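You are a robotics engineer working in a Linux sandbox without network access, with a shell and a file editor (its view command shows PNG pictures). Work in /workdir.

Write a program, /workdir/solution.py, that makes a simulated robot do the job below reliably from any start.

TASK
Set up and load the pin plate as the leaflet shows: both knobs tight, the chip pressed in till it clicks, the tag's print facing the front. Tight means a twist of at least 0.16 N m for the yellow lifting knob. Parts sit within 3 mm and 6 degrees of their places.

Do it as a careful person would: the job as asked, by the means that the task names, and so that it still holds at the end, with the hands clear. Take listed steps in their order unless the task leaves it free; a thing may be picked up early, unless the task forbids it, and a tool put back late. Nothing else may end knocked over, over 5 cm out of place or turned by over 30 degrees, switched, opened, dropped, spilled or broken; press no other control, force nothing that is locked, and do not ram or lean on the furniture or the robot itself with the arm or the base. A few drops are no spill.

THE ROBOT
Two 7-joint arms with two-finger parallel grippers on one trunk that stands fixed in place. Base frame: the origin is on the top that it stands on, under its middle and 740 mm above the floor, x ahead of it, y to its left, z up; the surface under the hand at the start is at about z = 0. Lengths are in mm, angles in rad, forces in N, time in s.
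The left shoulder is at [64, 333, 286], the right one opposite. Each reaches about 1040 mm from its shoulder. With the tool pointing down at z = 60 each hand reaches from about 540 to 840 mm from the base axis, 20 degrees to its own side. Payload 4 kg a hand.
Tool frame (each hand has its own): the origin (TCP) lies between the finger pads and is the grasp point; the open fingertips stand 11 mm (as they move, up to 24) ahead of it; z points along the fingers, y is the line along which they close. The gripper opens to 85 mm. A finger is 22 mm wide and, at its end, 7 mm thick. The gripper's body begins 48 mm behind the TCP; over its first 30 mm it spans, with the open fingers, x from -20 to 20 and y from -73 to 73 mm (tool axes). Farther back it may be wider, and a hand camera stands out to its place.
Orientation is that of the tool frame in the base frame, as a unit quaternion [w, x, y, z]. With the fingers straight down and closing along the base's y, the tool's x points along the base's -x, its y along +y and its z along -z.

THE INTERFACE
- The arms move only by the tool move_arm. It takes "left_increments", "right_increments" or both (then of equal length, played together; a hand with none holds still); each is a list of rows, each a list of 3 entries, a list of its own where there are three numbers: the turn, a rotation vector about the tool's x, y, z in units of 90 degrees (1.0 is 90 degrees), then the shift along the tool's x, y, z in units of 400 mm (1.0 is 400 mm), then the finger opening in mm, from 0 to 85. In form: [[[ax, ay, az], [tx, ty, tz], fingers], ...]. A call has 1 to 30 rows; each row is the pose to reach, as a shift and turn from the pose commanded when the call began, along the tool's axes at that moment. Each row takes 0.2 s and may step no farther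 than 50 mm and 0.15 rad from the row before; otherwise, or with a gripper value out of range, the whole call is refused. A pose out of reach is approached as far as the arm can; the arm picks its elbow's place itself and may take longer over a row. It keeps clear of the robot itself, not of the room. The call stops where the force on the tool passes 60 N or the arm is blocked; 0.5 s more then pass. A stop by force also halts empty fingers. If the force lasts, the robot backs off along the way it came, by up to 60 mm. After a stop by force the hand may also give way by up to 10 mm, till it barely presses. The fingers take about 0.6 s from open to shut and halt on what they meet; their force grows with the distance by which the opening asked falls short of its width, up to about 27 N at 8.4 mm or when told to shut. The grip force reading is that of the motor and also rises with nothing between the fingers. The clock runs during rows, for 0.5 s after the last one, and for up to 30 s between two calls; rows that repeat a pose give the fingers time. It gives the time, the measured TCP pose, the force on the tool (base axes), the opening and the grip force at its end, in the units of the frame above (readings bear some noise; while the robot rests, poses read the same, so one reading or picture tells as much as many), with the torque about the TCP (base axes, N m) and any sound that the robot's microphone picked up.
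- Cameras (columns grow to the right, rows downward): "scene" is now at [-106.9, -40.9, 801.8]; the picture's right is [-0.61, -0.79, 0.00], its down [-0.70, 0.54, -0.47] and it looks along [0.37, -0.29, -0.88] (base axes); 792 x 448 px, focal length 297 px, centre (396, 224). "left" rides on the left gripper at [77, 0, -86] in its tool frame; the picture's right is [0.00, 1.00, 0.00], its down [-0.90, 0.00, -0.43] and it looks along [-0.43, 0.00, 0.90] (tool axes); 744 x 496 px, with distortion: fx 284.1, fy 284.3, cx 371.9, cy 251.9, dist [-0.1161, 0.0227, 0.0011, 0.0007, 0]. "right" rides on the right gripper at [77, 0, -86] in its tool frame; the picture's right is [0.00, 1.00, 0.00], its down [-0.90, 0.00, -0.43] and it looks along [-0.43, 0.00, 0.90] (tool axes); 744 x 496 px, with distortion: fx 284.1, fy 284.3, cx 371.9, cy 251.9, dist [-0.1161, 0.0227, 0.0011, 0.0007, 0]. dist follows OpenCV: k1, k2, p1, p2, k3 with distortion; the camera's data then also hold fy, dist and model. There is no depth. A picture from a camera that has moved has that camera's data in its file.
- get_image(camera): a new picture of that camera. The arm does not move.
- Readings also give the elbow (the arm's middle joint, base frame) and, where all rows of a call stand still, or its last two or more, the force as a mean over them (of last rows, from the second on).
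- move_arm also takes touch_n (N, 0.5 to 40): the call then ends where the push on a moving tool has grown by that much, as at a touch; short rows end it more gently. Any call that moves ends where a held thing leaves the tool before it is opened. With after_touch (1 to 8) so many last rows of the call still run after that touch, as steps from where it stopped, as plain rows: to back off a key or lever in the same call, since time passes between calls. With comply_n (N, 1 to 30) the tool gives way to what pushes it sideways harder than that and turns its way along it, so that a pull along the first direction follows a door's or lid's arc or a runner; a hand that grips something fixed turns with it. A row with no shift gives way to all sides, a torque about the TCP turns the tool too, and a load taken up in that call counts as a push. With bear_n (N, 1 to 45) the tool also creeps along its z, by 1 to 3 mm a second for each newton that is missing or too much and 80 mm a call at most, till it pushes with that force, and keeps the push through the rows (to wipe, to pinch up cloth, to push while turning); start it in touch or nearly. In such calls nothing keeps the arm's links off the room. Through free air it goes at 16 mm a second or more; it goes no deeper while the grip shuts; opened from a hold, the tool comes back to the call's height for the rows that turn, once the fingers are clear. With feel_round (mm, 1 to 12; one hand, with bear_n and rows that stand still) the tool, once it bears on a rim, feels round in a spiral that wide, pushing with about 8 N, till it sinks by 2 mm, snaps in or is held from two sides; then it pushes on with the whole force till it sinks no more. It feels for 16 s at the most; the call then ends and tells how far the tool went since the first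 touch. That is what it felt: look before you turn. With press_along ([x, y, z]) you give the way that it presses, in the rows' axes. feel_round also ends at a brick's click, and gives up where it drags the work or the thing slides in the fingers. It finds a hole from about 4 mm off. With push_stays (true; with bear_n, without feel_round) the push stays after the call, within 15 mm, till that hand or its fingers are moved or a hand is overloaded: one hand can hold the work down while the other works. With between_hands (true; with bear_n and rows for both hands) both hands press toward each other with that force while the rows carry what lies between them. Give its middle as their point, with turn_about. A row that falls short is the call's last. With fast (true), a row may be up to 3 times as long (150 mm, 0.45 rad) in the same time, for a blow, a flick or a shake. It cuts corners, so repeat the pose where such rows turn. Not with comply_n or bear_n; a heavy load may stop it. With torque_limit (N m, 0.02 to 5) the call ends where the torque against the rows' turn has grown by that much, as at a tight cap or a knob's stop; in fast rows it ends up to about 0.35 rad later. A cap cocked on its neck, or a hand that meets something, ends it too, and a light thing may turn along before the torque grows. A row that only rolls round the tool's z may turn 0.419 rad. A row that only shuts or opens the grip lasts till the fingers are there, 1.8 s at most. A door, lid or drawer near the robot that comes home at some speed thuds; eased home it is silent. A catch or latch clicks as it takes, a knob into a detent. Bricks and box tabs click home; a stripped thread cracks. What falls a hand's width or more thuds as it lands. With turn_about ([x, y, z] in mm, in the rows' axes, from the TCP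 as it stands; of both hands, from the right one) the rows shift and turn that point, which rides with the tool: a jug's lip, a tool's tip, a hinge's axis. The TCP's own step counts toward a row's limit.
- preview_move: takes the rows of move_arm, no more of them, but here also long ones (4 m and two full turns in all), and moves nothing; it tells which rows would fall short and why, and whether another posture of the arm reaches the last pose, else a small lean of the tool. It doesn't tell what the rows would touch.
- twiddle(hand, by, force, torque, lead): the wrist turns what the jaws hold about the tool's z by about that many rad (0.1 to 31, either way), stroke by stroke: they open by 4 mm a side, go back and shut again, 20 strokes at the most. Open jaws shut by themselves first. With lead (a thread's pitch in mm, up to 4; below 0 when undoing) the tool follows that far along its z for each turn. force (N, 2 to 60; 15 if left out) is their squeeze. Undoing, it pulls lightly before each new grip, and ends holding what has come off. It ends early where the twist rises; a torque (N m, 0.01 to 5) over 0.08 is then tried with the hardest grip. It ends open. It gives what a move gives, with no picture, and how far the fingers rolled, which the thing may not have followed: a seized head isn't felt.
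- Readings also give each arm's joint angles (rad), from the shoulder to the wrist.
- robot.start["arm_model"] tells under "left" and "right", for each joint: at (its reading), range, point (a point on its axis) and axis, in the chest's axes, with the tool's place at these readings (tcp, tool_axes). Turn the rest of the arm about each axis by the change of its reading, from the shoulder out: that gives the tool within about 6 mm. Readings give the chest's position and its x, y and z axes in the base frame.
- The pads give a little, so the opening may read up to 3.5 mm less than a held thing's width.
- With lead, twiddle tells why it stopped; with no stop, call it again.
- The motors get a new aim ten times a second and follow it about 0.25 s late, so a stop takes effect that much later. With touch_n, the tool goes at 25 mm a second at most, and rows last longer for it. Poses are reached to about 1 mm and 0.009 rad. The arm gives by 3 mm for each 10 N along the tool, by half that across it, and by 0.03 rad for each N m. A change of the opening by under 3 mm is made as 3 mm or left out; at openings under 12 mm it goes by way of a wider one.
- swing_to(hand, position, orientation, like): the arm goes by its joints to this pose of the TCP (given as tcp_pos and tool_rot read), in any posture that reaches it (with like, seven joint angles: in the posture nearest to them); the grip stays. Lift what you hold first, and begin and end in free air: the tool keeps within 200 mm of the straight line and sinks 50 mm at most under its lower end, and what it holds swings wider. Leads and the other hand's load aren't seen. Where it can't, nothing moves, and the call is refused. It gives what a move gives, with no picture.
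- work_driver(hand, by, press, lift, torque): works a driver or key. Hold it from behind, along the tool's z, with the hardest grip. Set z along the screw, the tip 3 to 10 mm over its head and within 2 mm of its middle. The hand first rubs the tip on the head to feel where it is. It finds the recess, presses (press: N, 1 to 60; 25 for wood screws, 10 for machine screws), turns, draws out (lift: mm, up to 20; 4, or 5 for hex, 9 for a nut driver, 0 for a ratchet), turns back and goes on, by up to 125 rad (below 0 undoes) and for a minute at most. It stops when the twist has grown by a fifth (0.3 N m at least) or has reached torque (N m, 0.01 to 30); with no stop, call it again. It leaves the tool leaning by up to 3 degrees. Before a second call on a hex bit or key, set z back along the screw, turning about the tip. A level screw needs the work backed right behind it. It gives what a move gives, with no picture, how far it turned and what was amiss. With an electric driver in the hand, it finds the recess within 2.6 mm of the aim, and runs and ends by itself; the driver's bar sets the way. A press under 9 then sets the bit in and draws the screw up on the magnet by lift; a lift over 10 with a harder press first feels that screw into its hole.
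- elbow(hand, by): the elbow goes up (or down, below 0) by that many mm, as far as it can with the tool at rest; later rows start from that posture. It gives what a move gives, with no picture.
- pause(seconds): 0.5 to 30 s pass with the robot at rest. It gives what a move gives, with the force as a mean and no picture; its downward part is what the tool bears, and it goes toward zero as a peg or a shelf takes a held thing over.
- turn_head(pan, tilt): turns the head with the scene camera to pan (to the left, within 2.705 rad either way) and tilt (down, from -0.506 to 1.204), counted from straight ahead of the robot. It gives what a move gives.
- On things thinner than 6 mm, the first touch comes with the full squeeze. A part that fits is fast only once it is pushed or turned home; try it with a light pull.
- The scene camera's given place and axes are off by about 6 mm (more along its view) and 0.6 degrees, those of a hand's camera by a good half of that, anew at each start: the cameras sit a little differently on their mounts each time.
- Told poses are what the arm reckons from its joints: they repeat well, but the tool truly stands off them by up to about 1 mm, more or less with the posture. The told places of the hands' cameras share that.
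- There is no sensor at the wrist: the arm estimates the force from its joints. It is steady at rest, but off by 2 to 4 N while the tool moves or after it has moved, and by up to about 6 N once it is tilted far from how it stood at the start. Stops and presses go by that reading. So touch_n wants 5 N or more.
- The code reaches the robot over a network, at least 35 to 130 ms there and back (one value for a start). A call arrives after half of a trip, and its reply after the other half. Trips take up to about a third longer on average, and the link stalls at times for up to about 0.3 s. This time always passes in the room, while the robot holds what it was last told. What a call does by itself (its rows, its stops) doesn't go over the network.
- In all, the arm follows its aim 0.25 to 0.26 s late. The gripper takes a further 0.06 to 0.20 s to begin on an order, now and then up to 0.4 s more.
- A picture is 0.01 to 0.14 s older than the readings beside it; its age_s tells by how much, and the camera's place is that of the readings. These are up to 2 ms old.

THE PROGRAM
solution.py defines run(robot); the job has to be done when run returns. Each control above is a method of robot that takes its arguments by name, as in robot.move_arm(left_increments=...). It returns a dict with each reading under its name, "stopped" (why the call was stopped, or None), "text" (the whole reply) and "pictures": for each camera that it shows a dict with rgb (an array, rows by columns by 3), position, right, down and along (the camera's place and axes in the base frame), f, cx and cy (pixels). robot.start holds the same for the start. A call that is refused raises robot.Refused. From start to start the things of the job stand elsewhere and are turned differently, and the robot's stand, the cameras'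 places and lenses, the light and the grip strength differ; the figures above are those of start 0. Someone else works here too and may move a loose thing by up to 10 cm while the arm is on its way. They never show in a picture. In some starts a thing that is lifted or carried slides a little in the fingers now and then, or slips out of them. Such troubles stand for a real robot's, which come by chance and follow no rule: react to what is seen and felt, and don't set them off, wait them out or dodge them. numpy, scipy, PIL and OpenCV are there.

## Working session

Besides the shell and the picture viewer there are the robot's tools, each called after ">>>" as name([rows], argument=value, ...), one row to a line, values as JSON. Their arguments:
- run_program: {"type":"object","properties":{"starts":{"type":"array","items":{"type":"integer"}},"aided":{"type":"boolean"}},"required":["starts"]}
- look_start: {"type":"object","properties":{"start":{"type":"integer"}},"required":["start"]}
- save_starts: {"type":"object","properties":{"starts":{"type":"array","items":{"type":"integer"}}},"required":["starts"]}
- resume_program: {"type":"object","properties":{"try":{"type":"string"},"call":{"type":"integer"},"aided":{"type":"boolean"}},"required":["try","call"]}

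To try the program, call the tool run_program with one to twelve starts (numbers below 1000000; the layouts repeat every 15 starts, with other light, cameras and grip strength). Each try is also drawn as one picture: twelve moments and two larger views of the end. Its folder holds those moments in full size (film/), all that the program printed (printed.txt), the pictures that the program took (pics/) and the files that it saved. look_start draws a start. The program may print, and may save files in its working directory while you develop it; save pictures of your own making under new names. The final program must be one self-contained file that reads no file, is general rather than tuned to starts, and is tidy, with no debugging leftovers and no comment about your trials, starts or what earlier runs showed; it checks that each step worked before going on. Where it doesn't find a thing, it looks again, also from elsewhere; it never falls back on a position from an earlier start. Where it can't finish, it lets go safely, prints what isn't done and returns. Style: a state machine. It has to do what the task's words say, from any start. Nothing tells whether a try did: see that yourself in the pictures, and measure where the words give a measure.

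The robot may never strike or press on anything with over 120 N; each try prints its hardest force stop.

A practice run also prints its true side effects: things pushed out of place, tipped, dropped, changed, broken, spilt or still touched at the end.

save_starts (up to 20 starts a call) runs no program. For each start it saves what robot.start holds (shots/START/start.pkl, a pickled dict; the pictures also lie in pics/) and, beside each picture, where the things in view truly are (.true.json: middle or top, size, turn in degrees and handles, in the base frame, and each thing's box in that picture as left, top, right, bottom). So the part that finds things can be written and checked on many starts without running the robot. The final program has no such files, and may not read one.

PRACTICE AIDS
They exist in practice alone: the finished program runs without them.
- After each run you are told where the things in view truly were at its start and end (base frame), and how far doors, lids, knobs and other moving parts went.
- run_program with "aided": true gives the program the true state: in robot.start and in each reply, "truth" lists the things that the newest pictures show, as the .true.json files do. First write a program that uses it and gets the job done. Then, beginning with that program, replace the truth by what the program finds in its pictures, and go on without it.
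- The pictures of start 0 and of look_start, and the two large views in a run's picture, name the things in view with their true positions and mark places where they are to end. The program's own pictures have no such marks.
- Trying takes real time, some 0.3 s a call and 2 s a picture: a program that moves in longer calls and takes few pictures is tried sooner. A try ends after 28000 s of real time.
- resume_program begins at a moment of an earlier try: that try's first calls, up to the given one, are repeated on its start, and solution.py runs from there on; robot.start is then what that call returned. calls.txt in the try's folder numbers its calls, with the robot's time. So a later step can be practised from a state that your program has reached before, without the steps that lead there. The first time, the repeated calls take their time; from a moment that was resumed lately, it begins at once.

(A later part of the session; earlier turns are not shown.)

```bash
cd /workdir && cat src/20_plan.py src/25_grasp.py src/30_hand.py
```

```text
# ---------------------------------------------------------------- planning

COLUMN_RADIUS = 57.0
STYLES = np.array([(swivel, s2, s6) for swivel in np.radians([-50, -32, -16, 0, 16, 32, 50])
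                   for s2 in (1, -1) for s6 in (1, -1)])


class Planner:
    """Chooses postures and clear joint paths for one arm, in a given state of the room."""

    def __init__(self, arm, fixtures, things, travel_height):
        self.arm, self.fixtures, self.things, self.travel_height = arm, fixtures, things, travel_height
        self.column = Obstacles()
        self.column.capsule(arm.shoulder * (1, 1, 0), arm.shoulder, COLUMN_RADIUS)
        self.column.capsule(arm.shoulder - 40 * UP, arm.shoulder + 20 * UP, COLUMN_RADIUS + 8)
        self.random = np.random.default_rng(0)

    def hand_gap(self, pos, axes, balls):
        middles = carry(balls, pos, axes)
        return np.minimum(self.things.gap(middles, balls[:, 3]), self.column.gap(middles, balls[:, 3]))

    def link_gap(self, q):
        middles, radii = self.arm.balls(q)
        joints, axes = self.arm.forward(q)
        gap = np.minimum(self.things.gap(middles, radii), self.fixtures.gap(middles, radii))
        gap = np.minimum(gap, self.column.gap(middles[..., 7:, :], radii[7:]))
        rough = np.array([(0, 0, -20, 45), (0, 45, -75, 30), (0, -45, -75, 30), (83, 0, -103, 26), (62, 0, -160, 45)])
        own = segment_gap(carry(rough, joints[..., 7, :], axes), joints[..., 1:2, :], joints[..., 3:4, :])
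        return np.minimum(gap, (own - rough[:, 3] - COLUMN_RADIUS).min(-1))

    def postures(self, pos, axes, balls, rise=0.0, roll=0.0):
        """Ways to hold the tool at any of the poses given, to `roll` it there, and to lift it straight
        up by `rise`. Gives each way's cost, the index of its pose, and its posture at the top."""
        heights = np.linspace(0, rise, 3 if rise else 1)
        gaps = [self.hand_gap(pos + h * UP, axes, balls) for h in np.linspace(0, rise, 6 if rise else 1)]
        gaps += [self.hand_gap(pos, axes @ about(2, angle), balls) - 5 for angle in np.linspace(0, roll, 13 if roll else 0)]
        gap = np.min(gaps, 0)
        free = (gap > 0.5) & (self.fixtures.gap(carry(balls, pos, axes), balls[:, 3]) > 0.3)
        pose, style = (grid.ravel() for grid in np.meshgrid(np.flatnonzero(free), np.arange(len(STYLES))))
        cost = 0.12 * np.maximum(12 - gap[pose], 0) + 0.5 * np.abs(STYLES[style, 0]) + 0.2 * (STYLES[style, 2] < 0)
        q = below = np.zeros((0, 7))
        for h in heights:
            if not len(pose):
                return cost, pose, q[:0]
            q, good = self.arm.inverse(pos[pose] + h * UP, axes[pose], STYLES[style])
            slack = np.minimum(self.arm.slack(q), self.arm.slack(self.arm.rolled(q, roll)))
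            good &= (slack.min(-1) > 0.04) & (q[:, 3] > 0.25) & (np.abs(q[:, 2]) < 1.9) & (np.abs(q[:, 5]) > 0.12)
            if h:
                good &= np.abs(q - below).max(-1) < 0.7
            pose, style, cost, q, slack = pose[good], style[good], cost[good], q[good], slack[good]
            links = self.link_gap(q)
            strain = (3 * np.maximum(0.3 - slack, 0).sum(-1) + 3 * np.maximum(0.45 - np.abs(q[:, 5]), 0)
                      + 2 * np.maximum(0.7 - q[:, 3], 0) + 0.03 * np.maximum(30 - links, 0))
            good = links > 3
            pose, style, cost, q = pose[good], style[good], (cost + strain / len(heights))[good], q[good]
            below = q
        return cost, pose, q

    def _room(self, q, balls):
        joints, axes = self.arm.forward(q)
        pos = joints[..., 7, :]
        height = (carry(balls, pos, axes)[..., 2] - balls[:, 3]).min(-1)
        return np.stack([self.hand_gap(pos, axes, balls), self.link_gap(q), height - self.travel_height + 12], -1)

    def path(self, start, goal, balls):
        """Postures to pass through, so that each straight joint move between them is clear."""
        ends = self._room(np.array([start, goal]), balls)

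        def clear(a, b):
            q = np.linspace(a, b, int(np.abs(b - a).max() / 0.06) + 3)
            need = np.full((len(q), 3), 12.0)
            for end, room in zip((start, goal), ends):
                away = np.abs(q - end).max(-1)[:, None]
                need = np.minimum(need, room - 2 + 25 * away)
            return (self._room(q, balls) >= need).all()

        if clear(start, goal):
            return [goal]
        low, high = self.arm.limits[:, 0] + 0.1, self.arm.limits[:, 1] - 0.1
        spread = vec(1, 0.7, 0.7, 0.9, 0.8, 0.8, 0.6)
        from_start, to_goal = [], []
        for width in (0.15, 0.3, 0.5, 0.8):
            share = self.random.uniform(0, 1, (150, 1))
            vias = start + share * (goal - start) + self.random.normal(0, width, (150, 7)) * spread
            vias = np.clip(vias, low, high)
            vias = vias[(self._room(vias, balls) > 25).all(-1)]
            detour = norm(vias - start) + norm(vias - goal)
            for via in vias[np.argsort(detour)][:25]:
                leaves, arrives = clear(start, via), clear(via, goal)
                if leaves and arrives:
                    return [via, goal]
                from_start += [via] * int(leaves)
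                to_goal += [via] * int(arrives)
            pairs = sorted(itertools.product(from_start, to_goal),
                           key=lambda p: norm(p[0] - start) + norm(p[1] - p[0]) + norm(goal - p[1]))
            for first, second in pairs[:20]:
                if clear(first, second):
                    return [first, second, goal]
        return None


def travel_cost(a, b):
    change = np.abs(a - b)
    return 0.35 * change.max(-1) + 0.08 * change.sum(-1)


# ------------------------------------------------------------------ grasps

PAD_HALF_WIDTH, PAD_LENGTH = 11.0, 37.0
HEADINGS = np.radians(np.arange(0, 360, 15))


@dataclass
class Grasp:
    """A part as it sits in the jaws (in the tool frame), and the width that they take it by."""
    part: Part
    width: float

    def poses(self, part):
        """The tool poses, with level jaws and from above, that hold it where `part` is."""
        spins = np.zeros(1) if part.kind is TAG else HEADINGS
        axes = part.frame @ about(2, spins) @ self.part.frame.T
        axes = axes[(np.abs(axes[:, 2, 1]) < 0.2) & (axes[:, 2, 2] < -0.45)]
        return part.foot - axes @ self.part.foot, axes

    def carried(self, pos, axes):
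        """Where the part is with the tool at this pose."""
        return Part(self.part.kind, pos + axes @ self.part.foot, axes @ self.part.frame)


def make_grasp(kind, lean, heading, stands):
    """The firmest hold that would have the tool at this lean and heading over an upright part.
    In each of the `stands` (part, ground) the fingertips stay above the ground. None if too slight."""
    frame = tool_axes(heading, lean).T
    width = TAG_WIDTH if kind is TAG else 2 * kind.radius
    tip = fingertip(width)
    feet = np.stack(np.meshgrid(np.arange(-60, 60.5), [0.0], np.arange(-40, 85.5)), -1).reshape(-1, 3)
    for part, ground in stands:
        _, axes = Grasp(Part(kind, np.zeros(3), frame), width).poses(part)
        if not len(axes):
            return None
        corners = vec((-PAD_HALF_WIDTH, 0, tip), (PAD_HALF_WIDTH, 0, tip)) - feet[:, None, :]
        feet = feet[(corners @ axes[0, 2]).min(-1) + part.foot[2] >= ground + (2.9 if abs(part.axis[2]) > 0.9 else 1.2)]
    line = feet[:, None, :] + np.arange(kind.body[0], kind.body[1] + 0.5)[:, None] * frame[:, 2]
    inside = np.minimum(PAD_HALF_WIDTH - np.abs(line[..., 0]), PAD_LENGTH / 2 - np.abs(line[..., 2] - tip + PAD_LENGTH / 2))
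    hold = np.clip(inside + 0.5, 0, 3.5).sum(-1) + 0.1 * np.maximum(inside, 0).sum(-1) + 0.01 * line[..., 2].mean(-1)
    hold[line[..., 2].min(-1) < -25] = 0
    if not len(hold) or hold.max() < 12:
        return None
    return Grasp(Part(kind, feet[hold.argmax()], frame), width)


# ------------------------------------------------------------------ motion

class Hand:
    """One arm of the robot, moved by absolute tool poses."""

    def __init__(self, robot, readings, side):
        self.robot, self.readings, self.side = robot, readings, side
        self.arm = Arm(robot.start, side)
        self.asked = min(self.opening, 85.0)
        self.aim = self.pos, self.axes
        self.heard = ""

    def _read(self, name):
        return self.readings[f"{self.side}_{name}"]

    @property
    def pos(self):
        return np.array(self._read("tcp_pos"), float)

    @property
    def axes(self):
        return Rotation.from_quat(np.roll(self._read("tool_rot"), -1)).as_matrix()

    @property
    def joints(self):
        return np.array(self._read("joint angles"), float)

    @property
    def force(self):
        return np.array(self._read("contact_force"), float)

    @property
    def opening(self):
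        return float(self._read("opening"))

    @property
    def twist(self):
        """The torque against turning clockwise, seen from above."""
        return float(self._read("ft_torque")[2])

    def call(self, control, **arguments):
        try:
            reply = getattr(self.robot, control)(**arguments)
        except self.robot.Refused as refusal:
            raise Setback(f"{control} was refused: {refusal}") from refusal
        self.readings.update(reply)
        self.heard += str(reply.get("heard", ""))
        return reply

    def rows(self, poses):
        pos, axes = self.aim
        return [[(turn_of(axes.T @ a) / (np.pi / 2)).tolist(), (axes.T @ (p - pos) / 400).tolist(), self.asked]
                for p, a in poses]

    def follow(self, poses, **options):
        """Passes through tool poses, one row each. Rows count from the pose last
        commanded, so `aim` has to keep step with that."""
        start = self.aim[0]
        reply = self.call("move_arm", **{f"{self.side}_increments": self.rows(poses)}, **options)
        self.aim = poses[-1]
        if "row's line" in (reply["stopped"] or ""):
            way = unit(poses[-1][0] - start)
            self.aim = start + way * (way @ (self.pos - start)), poses[-1][1]
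        elif reply["stopped"] or "bear_n" in options or "out of reach" in reply["text"]:
            self.aim = self.pos, self.axes
        return reply

    def line(self, pos=None, axes=None, step=30.0):
        """Poses on a straight way from the present aim; what is left out stays as it is."""
        start, frame = self.aim
        shift = np.zeros(3) if pos is None else pos - start
        spin = np.zeros(3) if axes is None else turn_of(axes @ frame.T)
        count = int(min(max(norm(shift) / step, norm(spin) / 0.12) + 1, 28))
        return [(start + share * shift, turn(share * spin) @ frame) for share in np.arange(1, count + 1) / count]

    def move(self, pos=None, axes=None, step=30.0):
        self._expect_no_stop(self.follow(self.line(pos, axes, step)))

    def touch(self, pos, axes=None, force=8.0):
        """Goes gently toward a pose. True if it met something on the way."""
        reply = self.follow(self.line(pos, axes, 4.0), touch_n=force)
        if "row's line" in (reply["stopped"] or ""):
            return True
        self._expect_no_stop(reply)
        return False

    def bear_down(self, force, rows, **options):
        """Presses straight down for some rows. Gives why the call stopped, if it did."""
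        down = (self.aim[1].T @ -UP).tolist()
        return self.follow([self.aim] * rows, bear_n=force, press_along=down, **options)["stopped"]

    def rolling(self, angle, sink=0.0):
        """Poses that roll an upright tool clockwise as seen from above, and lower it by `sink`."""
        pos, axes = self.aim
        shares = np.linspace(0, 1, int(abs(angle) / 0.4) + 2)[1:]
        return [(pos - share * sink * UP, axes @ about(2, share * angle)) for share in shares]

    def roll(self, angle, sink=0.0):
        self._expect_no_stop(self.follow(self.rolling(angle, sink)))

    def can_roll(self, angle):
        reply = self.robot.preview_move(**{f"{self.side}_increments": self.rows(self.rolling(angle))})
        return "every row is in reach" in reply["text"]

    def grip(self, opening):
        self.asked = float(np.clip(opening, 0, 85))
        self.follow([self.aim] * 2)

    def _expect_no_stop(self, reply):
        if reply["stopped"] or "out of reach" in reply["text"]:
            raise Setback(f"the {self.side} arm fell short: {reply['stopped'] or 'out of reach'}")

    def swing(self, q):
        joints, axes = self.arm.forward(q)
        reply = self.call("swing_to", hand=self.side, position=joints[7].tolist(), like=q.tolist(),
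                          orientation=np.roll(Rotation.from_matrix(axes).as_quat(), 1).tolist())
        self.aim = joints[7], axes
        if reply["stopped"] or norm(self.pos - joints[7]) > 3:
            self.aim = self.pos, self.axes
        if reply["stopped"] or norm(self.pos - joints[7]) > 15:
            raise Setback(f"the {self.side} arm did not arrive: {reply['stopped']}")

    def capsules(self, q):
        """The arm in a posture, as an obstacle for the other one."""
        p, axes = self.arm.forward(q)
        camera = p[7] + axes @ vec(70, 0, -130)
        return [(p[0] * (1, 1, 0), p[0], COLUMN_RADIUS), (p[0] + 60 * UP, p[1], COLUMN_RADIUS + 10),
                (p[1], p[3], 75), (p[3], p[5], 70), (p[5], p[6], 65), (p[6], p[7], 90), (camera, camera, 65)]
```

```bash
cd /workdir && cat src/50_cell.py
```

```text
# ------------------------------------------- the robot, and what it knows

CAMERA = vec(77, 0, -86)
# A camera's place, and the tool's heading and lean in degrees.
PARKING = {"right": ((330, -760, 400), 300, 0), "left": ((330, 160, 400), 180, 0)}
LOOKOUTS = {
    "right": (((80, -660, 400), 180, 5), ((50, -570, 380), 250, 0), ((340, -400, 330), 350, 0),
              ((350, -230, 330), 20, -10), ((330, -480, 250), 300, -10), ((290, -700, 390), 330, 0)),
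    "left": (((130, -110, 380), 180, 5), ((230, -280, 300), 230, 20), ((310, -60, 390), 330, 5)),
}
LEANS = np.radians(np.arange(-180, 180, 11.25))
STROKE = np.pi


@dataclass
class Station:
    """A tool pose at a part or its place, and the posture that is `rise` above it."""
    cost: float
    hand: Hand
    pos: np.ndarray
    axes: np.ndarray
    rise: float
    above: np.ndarray

    def cost_from(self, q):
        return self.cost + travel_cost(q, self.above)


@dataclass
class Transfer:
    """One hand's way to take a part to a goal in one grip."""
    cost: float
    part: Part
    goal: Goal
    grasp: Grasp
    opening: float
    pick: Station
    place: Station


class Cell:
    """The two arms, and the room as last seen."""

    def __init__(self, robot):
        self.readings = dict(robot.start)
        self.hands = {side: Hand(robot, self.readings, side) for side in SIDES}
        self.mounts = {side: np.zeros(6) for side in SIDES}
        self.plate, self.bench = None, None
        self.parts = []
        self.random = np.random.default_rng(0)
        self.parking = {side: self.viewpoint(hand, *PARKING[side], alone=True) for side, hand in self.hands.items()}

    def partner(self, hand):
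        return self.hands[SIDES[1 - SIDES.index(hand.side)]]

    @property
    def travel_height(self):
        return max([76.0] + [max(part.head[2], part.foot[2]) + 14 for part in self.parts])

    def planner(self, hand, without=None, other=None):
        """A planner for one arm, with the other arm in the posture `other`."""
        fixtures, things = Obstacles(), Obstacles()
        fixtures.box((70, 0, -50), (360, 1000, 50), np.eye(3))
        # The robot's mast and head, the wall, and the neighbouring job.
        things.post((0, 0), 52, 85)
        things.box((15, 0, 95), (68, 35, 22), np.eye(3))
        things.capsule((0, 0, 100), (-150, 0, 740), 35)
        things.capsule((-130, 0, 790), (-130, 0, 790), 110)
        things.box((-390, 0, 500), (100, 1500, 1000), np.eye(3))
        things.box((70, 600, 0), (360, 600 - WORK_AREA[1][1], 150), np.eye(3))
        # Until the leaflet is found, the whole back of the bench is kept clear for it.
        things.box(*leaflet_box(*(self.bench and self.bench.leaflet or (vec(30, -400, 0), 0.0, 500))))
        if self.plate:
            blocks = [((0, 0), PLATE_HALF, PLATE_TOP), ((0, 0), (10, 182), 8)]
            blocks += [(stud, (4, 4), STUD_TOP) for stud in STUDS]
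            blocks += [(rack, half, top) for rack in RACKS for half, top in ((RACK_HALF, RACK_TOP), ((9, 52), 8))]
            for middle, half, top in blocks:
                fixtures.box(self.plate.at(middle, 0), (*half, top), about(2, self.plate.yaw))
        for part in self.parts:
            if part is not without:
                part.block(things)
        if other is not None:
            for capsule in self.partner(hand).capsules(other):
                things.capsule(*capsule)
        return Planner(hand.arm, fixtures, things, self.travel_height)

    # ---- going places

    def go(self, hand, q, balls, without=None):
        path = self.planner(hand, without, self.partner(hand).joints).path(hand.joints, q, balls)
        if path is None:
            raise Setback(f"the {hand.side} arm has no clear way")
        for posture in path:
            hand.swing(posture)

    def viewpoint(self, hand, camera, heading, lean, alone=False):
        """A posture that has the hand's camera at a place, or None."""
        axes = tool_axes(np.radians(heading + vec(-10, 0, 10)), np.radians(np.full(3, lean)))
        planner = self.planner(hand, other=None if alone else self.partner(hand).joints)
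        cost, _, q = planner.postures(vec(*camera) - axes @ CAMERA, axes, hand_balls(85))
        return q[np.argmin(cost + travel_cost(q, hand.joints))] if len(cost) else None

    def park(self, hand):
        q = self.parking[hand.side]
        if norm(hand.arm.forward(q)[0][7] - hand.pos) > 10:
            self.go(hand, q, hand_balls(hand.opening))

    def arrive(self, station, opening):
        """Brings an empty hand over a station, with the other arm out of the way."""
        hand = station.hand
        self.park(self.partner(hand))
        hand.grip(opening)
        self.go(hand, station.above, hand_balls(opening))

    # ---- looking

    def picture(self, hand):
        """A view with its camera where the arm reckons it, so that what it shows is right for that arm."""
        return View(hand.call("get_image", camera=hand.side)["pictures"][hand.side], hand, self.mounts[hand.side])

    def anchor(self, view):
        """Places a view's camera by those of the plate's holes that no part hides."""
        holes = self.plate.at(PLATE_HOLES[:, :2], PLATE_HOLES[:, 2])
        sight = holes + unit(view.origin - holes) * np.arange(0, 140, 5)[:, None, None]
        hidden = np.zeros(len(holes), bool)
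        for part in self.parts:
            hidden |= part.contains(sight, 7).any(0)
        view.holes = spot_holes(view, self.plate, PLATE_HOLES[~hidden], 3.0)
        settle(view, self.plate, self.mounts[view.side])
        return view

    def bias(self, hand, point):
        """How far the arm's own reckoning of a point on the plate is off, as its camera shows."""
        view = self.picture(hand)
        origin, axes = view.origin, view.axes
        self.anchor(view)
        return origin + axes @ view.axes.T @ (point - view.origin) - point

    def look_around(self, stray):
        """Views of the whole work area, from places up to `stray` away from the usual lookouts."""
        views = []
        for side in SIDES:
            hand = self.hands[side]
            self.park(self.partner(hand))
            hand.grip(85)
            for camera, heading, lean in LOOKOUTS[side]:
                away = stray * self.random.uniform(-1, 1, (6, 4)) * np.linspace(1, 0, 6)[:, None]
                options = (self.viewpoint(hand, camera + off[:3] * (1, 1, 0.4), heading + 0.6 * off[3], lean) for off in away)
                q = next((q for q in options if q is not None), None)
                if q is not None:
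                    self.go(hand, q, hand_balls(85))
                    views.append(self.picture(hand))
        if not self.plate:
            self._find_plate(views)
        for view in views:
            view.correct(self.mounts[view.side])
            self.anchor(view)
        self.bench = Bench(views, self.plate, [np.zeros(3), self.hands["right"].arm.root])
        return views

    def _find_plate(self, views):
        matches = [(match_plate(view), len(view.holes[0])) for view in views]
        plate, holes = max(matches, key=lambda match: match[1], default=(None, 0))
        if not holes:
            raise Setback("the plate is not in sight")
        plate, mounts = calibrate(views, plate, self.mounts)
        for view in views:
            view.correct(mounts[view.side])
            view.holes = spot_holes(view, plate, PLATE_HOLES, 3.0)
        if min(sum(len(view.holes[0]) for view in views if view.side == side) for side in SIDES) < 30:
            raise Setback("too few of the plate's holes are in sight")
        self.plate, self.mounts = calibrate(views, plate, mounts)

    # ---- planning the work

    def stations(self, hand, part, pos, axes, balls, rise, roll=0.0):
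        """The ways to have a hand at any of these poses at a part, with the other arm parked."""
        planner = self.planner(hand, part, self.parking[self.partner(hand).side])
        return [Station(cost, hand, pos[pose], axes[pose], rise, q)
                for cost, pose, q in zip(*planner.postures(pos, axes, balls, rise, roll))]

    def upright_station(self, part, pos, opening, roll=0.0):
        """The easiest way to have either tool point straight down at a position over a part."""
        axes = tool_axes(HEADINGS, np.zeros(len(HEADINGS)))
        rise = self.travel_height + 4 + fingertip(opening) - pos[2]
        options = [station for hand in self.hands.values()
                   for station in self.stations(hand, part, np.tile(pos, (len(axes), 1)), axes, hand_balls(opening), rise, roll)]
        if not options:
            raise Setback(f"neither hand can get at the {part.kind.name}")
        return min(options, key=lambda station: station.cost_from(station.hand.joints))

    def holding(self, hand, part, grasp, opening, spot, roll=0.0):
        """The stations at which a hand would hold the part at a spot."""
        balls = np.r_[hand_balls(opening), hand_balls(grasp.width)]
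        lowest = (spot.balls()[:, 2] - spot.balls()[:, 3]).min()
        return self.stations(hand, part, *grasp.poses(spot), balls, self.travel_height + 2 - lowest, roll)

    def plan(self, part, goal):
        """The easiest transfer of a part to a goal in one grip, or None."""
        screwed = part.kind is KNOB and goal.step > 0
        stands = (part, self.plate.floor(part.middle)), (goal.entry.moved(-goal.proud * (not screwed) * UP), goal.ground)
        grasps = [make_grasp(part.kind, lean, heading, stands)
                  for lean in ([0.0] if screwed else LEANS) for heading in ((0, np.pi) if part.kind is TAG else (0,))]
        options = []
        for play in (12, 6):
            for hand, grasp in itertools.product(self.hands.values(), filter(None, grasps)):
                opening = grasp.width + play
                picks = self.holding(hand, part, grasp, opening, part)
                places = picks and self.holding(hand, part, grasp, opening, goal.entry, screwed * STROKE / 2)
                if not places:
                    continue
                leans = vec(picks[0].axes[2, 0], places[0].axes[2, 0])
                costs = (np.array([pick.cost_from(hand.joints) for pick in picks])[:, None] + [place.cost for place in places]
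                         + travel_cost(np.array([pick.above for pick in picks])[:, None], np.array([place.above for place in places]))
                         + 0.6 * np.abs(leans).sum() + 1.5 * max(-leans[0], 0))
                i, j = np.unravel_index(costs.argmin(), costs.shape)
                options.append(Transfer(costs[i, j], part, goal, grasp, opening, picks[i], places[j]))
            if options:
                return min(options, key=lambda transfer: transfer.cost)
        return None

    def halts(self, part, frames):
        """Free places where a part can be left in any of these frames, those best in reach first."""
        kind, root = part.kind, self.hands["right"].arm.root
        others = [other for other in self.parts if other is not part]
        spots = sorted(self.bench.bare_spots(others), key=lambda spot: abs(norm(spot - root) - 330) + 0.6 * abs(spot[0] - 260))
        for spot, frame in itertools.product(spots[:6], frames):
            height = kind.length / 2 if abs(frame[2, 2]) > 0.9 else kind.radius
            yield Goal(0, Part(kind, spot + height * UP - frame[:, 2] * kind.length / 2, frame), spot[2])

    def relay(self, part, goal):
        """The first of several transfers that bring a part to a goal which one grip cannot, or None."""
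        racks = [rack for rack in rack_places(self.plate)
                 if rack.place.kind is part.kind and not any(overlap(rack.place, other) for other in self.parts)]
        upright = racks if part.kind in (PIN, TAG) else self.halts(part, [np.eye(3)])
        lying = self.halts(part, about(2, np.arange(4) * np.pi / 2) @ about(1, -np.pi / 2))
        for halt in itertools.chain(upright if part.axis[2] > -0.9 else (), lying):
            first = self.plan(part, halt)
            if first and self._would_plan(part, halt.place, goal):
                return first
        return None

    def _would_plan(self, part, moved, goal):
        parts = self.parts
        self.parts = [moved if other is part else other for other in parts]
        transfer = self.plan(moved, goal)
        self.parts = parts
        return transfer
```

```bash
cd /workdir && cat src/60_job.py
```

```text
# ------------------------------------------------------- the state machine

MOST_SETBACKS, MOST_TRANSFERS = 14, 60
PITCH = 1.25
# Well over the 0.16 N m asked for, as the wrist's torque reading is rough.
TIGHT = 0.33


class Job:
    """Each state is a method that returns the next state; a Setback leads to `recover`."""

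    def __init__(self, robot):
        self.cell = Cell(robot)
        self.goals = []
        self.goal = self.transfer = None
        self.held = False
        self.setbacks = self.fruitless = self.transfers = 0

    def run(self):
        state = self.survey
        while state:
            try:
                state = state()
            except Setback as setback:
                print(f"{state.__name__}: {setback}")
                self.setbacks += 1
                self.fruitless += 1
                state = self.recover if self.setbacks <= MOST_SETBACKS + 2 else None
        self.report()

    def report(self):
        for goal in self.goals:
            if not goal.done:
                x, y = self.cell.plate.local(goal.place.foot)
                print(f"Not done: the {goal.place.kind.name} at ({x:.0f}, {y:.0f}) on the plate.")
        if not self.goals:
            print("Nothing is done: the plate was not found.")
        elif all(goal.done for goal in self.goals):
            print("The pin plate is set up and loaded.")

    # ---- taking stock

    def survey(self):
        """Looks at everything afresh; after setbacks in a row, from other places."""
        cell = self.cell
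        views = cell.look_around(70.0 * (self.fruitless > 1))
        if not self.goals:
            root = cell.hands["right"].arm.root
            self.goals = sorted(leaflet_goals(cell.plate), key=lambda goal: (goal.step, norm(goal.place.foot - root)))
        loose, cell.parts = self.loose(), []
        for part in loose:
            found, score = fit_resting(part, views, cell.plate, 2)
            if score > CERTAIN and not part.upright:
                cell.parts.append(found)
        for goal in self.goals:
            self._review(goal, views)
        for rack in rack_places(cell.plate):
            if fit_resting(rack.place, views, cell.plate, 1.5)[1] > SEEN and not self._taken(rack.place):
                cell.parts.append(read_tag(rack.place, views) if rack.place.kind is TAG else rack.place)
        for kind in (*BILLETS, KNOB, CHIP, TAG, PIN):
            missing = sum(goal.place.kind is kind for goal in self.goals) - sum(part.kind is kind for part in cell.parts)
            if missing > 0:
                found = search(kind, missing, views, cell.plate, cell.bench, cell.parts)
                cell.parts += [read_tag(part, views) if kind is TAG else part for part in found]
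        return self.leave if all(goal.done for goal in self.goals) else self.choose

    def loose(self):
        return [part for part in self.cell.parts if not any(goal.part is part for goal in self.goals)]

    def _taken(self, place):
        return any(part.kind is place.kind and overlap(place, part) for part in self.cell.parts)

    def _sighting(self, goal, views):
        """The part at a goal, anywhere from proud of it to home, and its agreement."""
        shifts = np.diag([1.2, 1.2, goal.proud / 2])
        return fit(goal.place.moved(goal.proud / 2 * UP), views, self.cell.plate, shifts)

    def _review(self, goal, views):
        """Notes whether the views show the goal filled."""
        part, score = self._sighting(goal, views)
        goal.part = None
        if score > (0.65 if goal.done else 1.0) * SEEN and not self._taken(goal.place):
            part = read_tag(part, views) if part.kind is TAG else part
            self.cell.parts.append(part)
            if norm(turn_of(part.frame.T @ goal.place.frame)) < 0.5:
                goal.part = part
        goal.done = goal.part is not None and (goal.done or not goal.proud)

    def choose(self):
        """Takes up a goal of the earliest step that is not done."""
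        waiting = [goal for goal in self.goals if not goal.done]
        if not waiting:
            return self.survey
        self.transfers += 1
        if self.transfers > MOST_TRANSFERS:
            return self.leave
        waiting = [goal for goal in waiting if goal.step == waiting[0].step]
        for goal in waiting:
            if goal.part:
                self.goal = goal
                return self.press if goal.place.kind is CHIP else self.tighten
        for plan in (self.cell.plan, self.cell.relay):
            for goal in waiting:
                parts = [part for part in self.loose() if part.kind is goal.place.kind]
                parts.sort(key=lambda part: norm(part.middle - goal.place.middle) - 1000 * (not part.upright))
                options = list(itertools.islice(filter(None, (plan(part, goal) for part in parts)), 3 if plan == self.cell.plan else 1))
                if options:
                    self.transfer = min(options, key=lambda transfer: transfer.cost - 3 * (not transfer.part.upright))
                    return self.fetch
        raise Setback(f"no {waiting[0].place.kind.name} is in sight and in reach")

    # ---- moving a part

    def fetch(self):
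        """Closes in on the part with two looks, and grips it."""
        cell, transfer = self.cell, self.transfer
        hand, part, grasp = transfer.pick.hand, transfer.part, transfer.grasp
        cell.arrive(transfer.pick, transfer.opening)
        views = [cell.picture(hand)]
        pos, axes = self._sight_part(views, 7)
        tips = carry(hand_balls(transfer.opening), pos, axes)[:, 2].min() - 4
        hover = max((part.balls()[:, 2] + part.balls()[:, 3]).max() + 3 - tips, 15)
        hand.move(pos + hover * UP, axes)
        views.append(cell.picture(hand))
        pos, axes = self._sight_part(views, 3)
        hand.move(pos + hover * UP, axes)
        if hand.touch(pos, force=10) and hand.pos[2] > pos[2] + 2:
            raise Setback(f"the fingers met something at the {part.kind.name}")
        hand.grip(0)
        self._check_grip()
        self.held = True
        return self.lift

    def _sight_part(self, views, reach):
        """Finds the part again near where it was, and gives the tool pose that grips it."""
        transfer, plate = self.transfer, self.cell.plate
        part, _ = fit_resting(transfer.part, views, plate, reach)
        if fit_resting(part, views[-1:], plate, 1)[1] < 0.9 * SEEN:
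            raise Setback(f"the {part.kind.name} is not where it was")
        transfer.part.foot, transfer.part.frame = part.foot, part.frame
        pos, axes = transfer.grasp.poses(part)
        nearest = np.einsum("nij,ij->n", axes, transfer.pick.axes).argmax()
        return pos[nearest], axes[nearest]

    def _check_grip(self):
        transfer = self.transfer
        if not -4 < transfer.pick.hand.opening - transfer.grasp.width < 2.5:
            raise Setback(f"the jaws do not hold the {transfer.part.kind.name} as they should")

    def lift(self):
        hand = self.transfer.pick.hand
        pos = hand.aim[0]
        hand.move(pos + 16 * UP, step=6)
        hand.move(pos + self.transfer.pick.rise * UP)
        self._check_grip()
        return self.carry

    def carry(self):
        transfer = self.transfer
        hand = transfer.place.hand
        self.cell.go(hand, transfer.place.above, np.r_[hand_balls(hand.opening), transfer.grasp.part.balls()], transfer.part)
        self._check_grip()
        return self.seat

    def seat(self):
        """Lowers the part till it bears, and feels for the hole if it stands on the rim."""
        transfer = self.transfer
        hand, goal = transfer.place.hand, transfer.goal
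        aim = transfer.place.pos + self.cell.bias(hand, goal.place.middle) * (goal.step > 0)
        hand.heard = ""
        hand.move(aim + transfer.place.rise * UP, transfer.place.axes)
        touched = hand.touch(aim - 8 * UP)
        depth = goal.ground - goal.place.foot[2]
        if goal.proud:
            if goal.place.kind is KNOB:
                return self.thread
        elif touched and depth > 5 and hand.pos[2] - aim[2] > 0.5 * depth:
            hand.bear_down(12, 2, feel_round=4)
            if hand.pos[2] - aim[2] > 0.8 * depth:
                raise Setback(f"the {goal.place.kind.name} does not go in")
        return self.release

    def thread(self):
        """Starts the knob on its stud, and tries it with a light pull."""
        hand = self.transfer.place.hand
        hand.roll(STROKE / 2, sink=PITCH / 4)
        hand.move(hand.aim[0] + 4 * UP, step=2)
        pull = -hand.force[2]
        hand.move(hand.aim[0] - 4 * UP, step=2)
        if pull < 6:
            raise Setback("the knob has not caught its thread")
        return self.release

    def release(self):
        """Lets go, and checks from above that the part stayed where it was put."""
        cell, transfer = self.cell, self.transfer
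        hand, goal, part = transfer.place.hand, transfer.goal, transfer.part
        hand.grip(transfer.opening)
        self.held = False
        part.foot, part.frame = goal.entry.foot, goal.entry.frame
        self._rise(hand, transfer.place)
        view = cell.anchor(cell.picture(hand))
        if goal.step:
            found, score = self._sighting(goal, [view])
        else:
            found, score = fit_resting(part, [view], cell.plate, 12)
            part.foot, part.frame = found.foot, found.frame
        if score < 0.8 * SEEN:
            raise Setback(f"the {part.kind.name} did not stay where it was put")
        if goal.step:
            goal.part, goal.done = part, not goal.proud or part.kind is CHIP and "snap" in hand.heard
            self.fruitless = 0
        return self.choose

    @staticmethod
    def _rise(hand, station):
        hand.move(hand.aim[0] + 20 * UP, step=10)
        hand.move(station.pos + station.rise * UP)

    # ---- making parts fast

    def press(self):
        """Presses the chip with the shut fingertips till it clicks. One that sinks
        to the pocket's floor without a click is upside down."""
        cell, goal = self.cell, self.goal
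        station = cell.upright_station(goal.part, goal.place.head + fingertip(0) * UP, 0)
        hand = station.hand
        cell.arrive(station, 0)
        aim = station.pos + cell.bias(hand, goal.place.head)
        hand.heard = ""
        hand.move(aim + station.rise * UP, station.axes)
        if not hand.touch(aim - 4 * UP, force=6):
            raise Setback("the chip is not in its pocket")
        for force in (15, 22, 30):
            if "snap" not in hand.heard:
                hand.bear_down(force, 7)
        home = hand.pos[2] < aim[2] + 2.5
        self._rise(hand, station)
        if "snap" in hand.heard:
            goal.part.foot, goal.done = goal.place.foot, True
        elif home:
            flipped = goal.place.moved(np.zeros(3), vec(0, np.pi, 0))
            goal.part.foot, goal.part.frame, goal.part = flipped.foot, flipped.frame, None
        else:
            goal.part = None
        return self.choose

    def tighten(self):
        """Runs the knob down stroke by stroke with a light grip, till it resists a firm one."""
        cell, goal = self.cell, self.goal
        opening = 2 * KNOB.radius + 12
        pos = vec(*goal.place.foot[:2], goal.ground + 3 + fingertip(2 * KNOB.radius))
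        station = cell.upright_station(goal.part, pos, opening, STROKE)
        hand = station.hand
        cell.arrive(station, opening)
        aim = pos + cell.bias(hand, goal.place.head)
        hand.move(aim + station.rise * UP, station.axes)
        if hand.touch(aim, force=10):
            raise Setback("the fingers met something at the knob")
        stroke = next((angle for angle in STROKE * vec(1, 0.75, 0.5, 0.25) if hand.can_roll(angle)), None)
        if stroke is None:
            raise Setback("the wrist cannot turn the knob")
        start, frame = hand.aim
        for count in range(int(2 * np.pi * (goal.proud / PITCH + 4) / stroke)):
            if self._resists(hand):
                goal.part.foot, goal.done = goal.place.foot, True
                break
            hand.grip(2 * KNOB.radius - 3)
            rest = stroke - turn_of(frame.T @ hand.aim[1])[2]
            hand.roll(rest, sink=PITCH * rest / (2 * np.pi))
            hand.grip(opening)
            # Each stroke starts at another part of the knob's lobes.
            hand.roll((count + 1) % 3 * np.pi / 12 - stroke, sink=hand.aim[0][2] - start[2])
        hand.grip(opening)
        self._rise(hand, station)
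        if not goal.done:
            raise Setback("the knob does not get tight")
        return self.choose

    @staticmethod
    def _resists(hand):
        """Grips hard and turns by small steps: True if the twist stays over TIGHT for two of them."""
        hand.grip(0)
        if abs(hand.opening - 2 * KNOB.radius) > 4:
            raise Setback("the jaws do not hold the knob")
        slack, twists = hand.twist, []
        for _ in range(5):
            hand.roll(0.02)
            twists.append(hand.twist - slack)
            if len(twists) > 1 and not TIGHT / 2 < min(twists[-2:]) < TIGHT:
                break
        return min(twists[-2:]) >= TIGHT

    # ---- when something has gone wrong, and at the end

    def recover(self):
        """Sets down what is still held, and gets both hands up and open."""
        cell, transfer = self.cell, self.transfer
        hand = transfer and transfer.pick.hand
        self.held = self.held and hand.opening > 2
        if self.held and self.fruitless < 4 and self.setbacks <= MOST_SETBACKS:
            hand.move(hand.aim[0] + max(transfer.place.pos[2] + transfer.place.rise - hand.pos[2], 0) * UP, step=10)
            frames = [transfer.goal.place.frame, transfer.part.frame]
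            for halt in cell.halts(transfer.part, frames):
                places = cell.holding(hand, transfer.part, transfer.grasp, transfer.opening, halt.place)
                if places:
                    transfer.goal, transfer.place = halt, min(places, key=lambda place: place.cost_from(hand.joints))
                    return self.carry
        if self.held:
            self.held = False
            hand.touch(hand.aim[0] - min(hand.pos[2], 110) * UP)
        for hand in cell.hands.values():
            low = cell.travel_height + 4 - (carry(hand_balls(hand.opening), hand.pos, hand.axes)[:, 2].min() - 4)
            if hand.asked < hand.opening - 1:
                hand.grip(hand.opening + 10)
            if low > 3:
                hand.move(hand.aim[0] + low * UP, step=10)
        return self.survey if self.setbacks <= MOST_SETBACKS and self.fruitless < 6 else self.leave

    def leave(self):
        for hand in self.cell.hands.values():
            self.cell.park(hand)
        return None


def run(robot):
    Job(robot).run()
```

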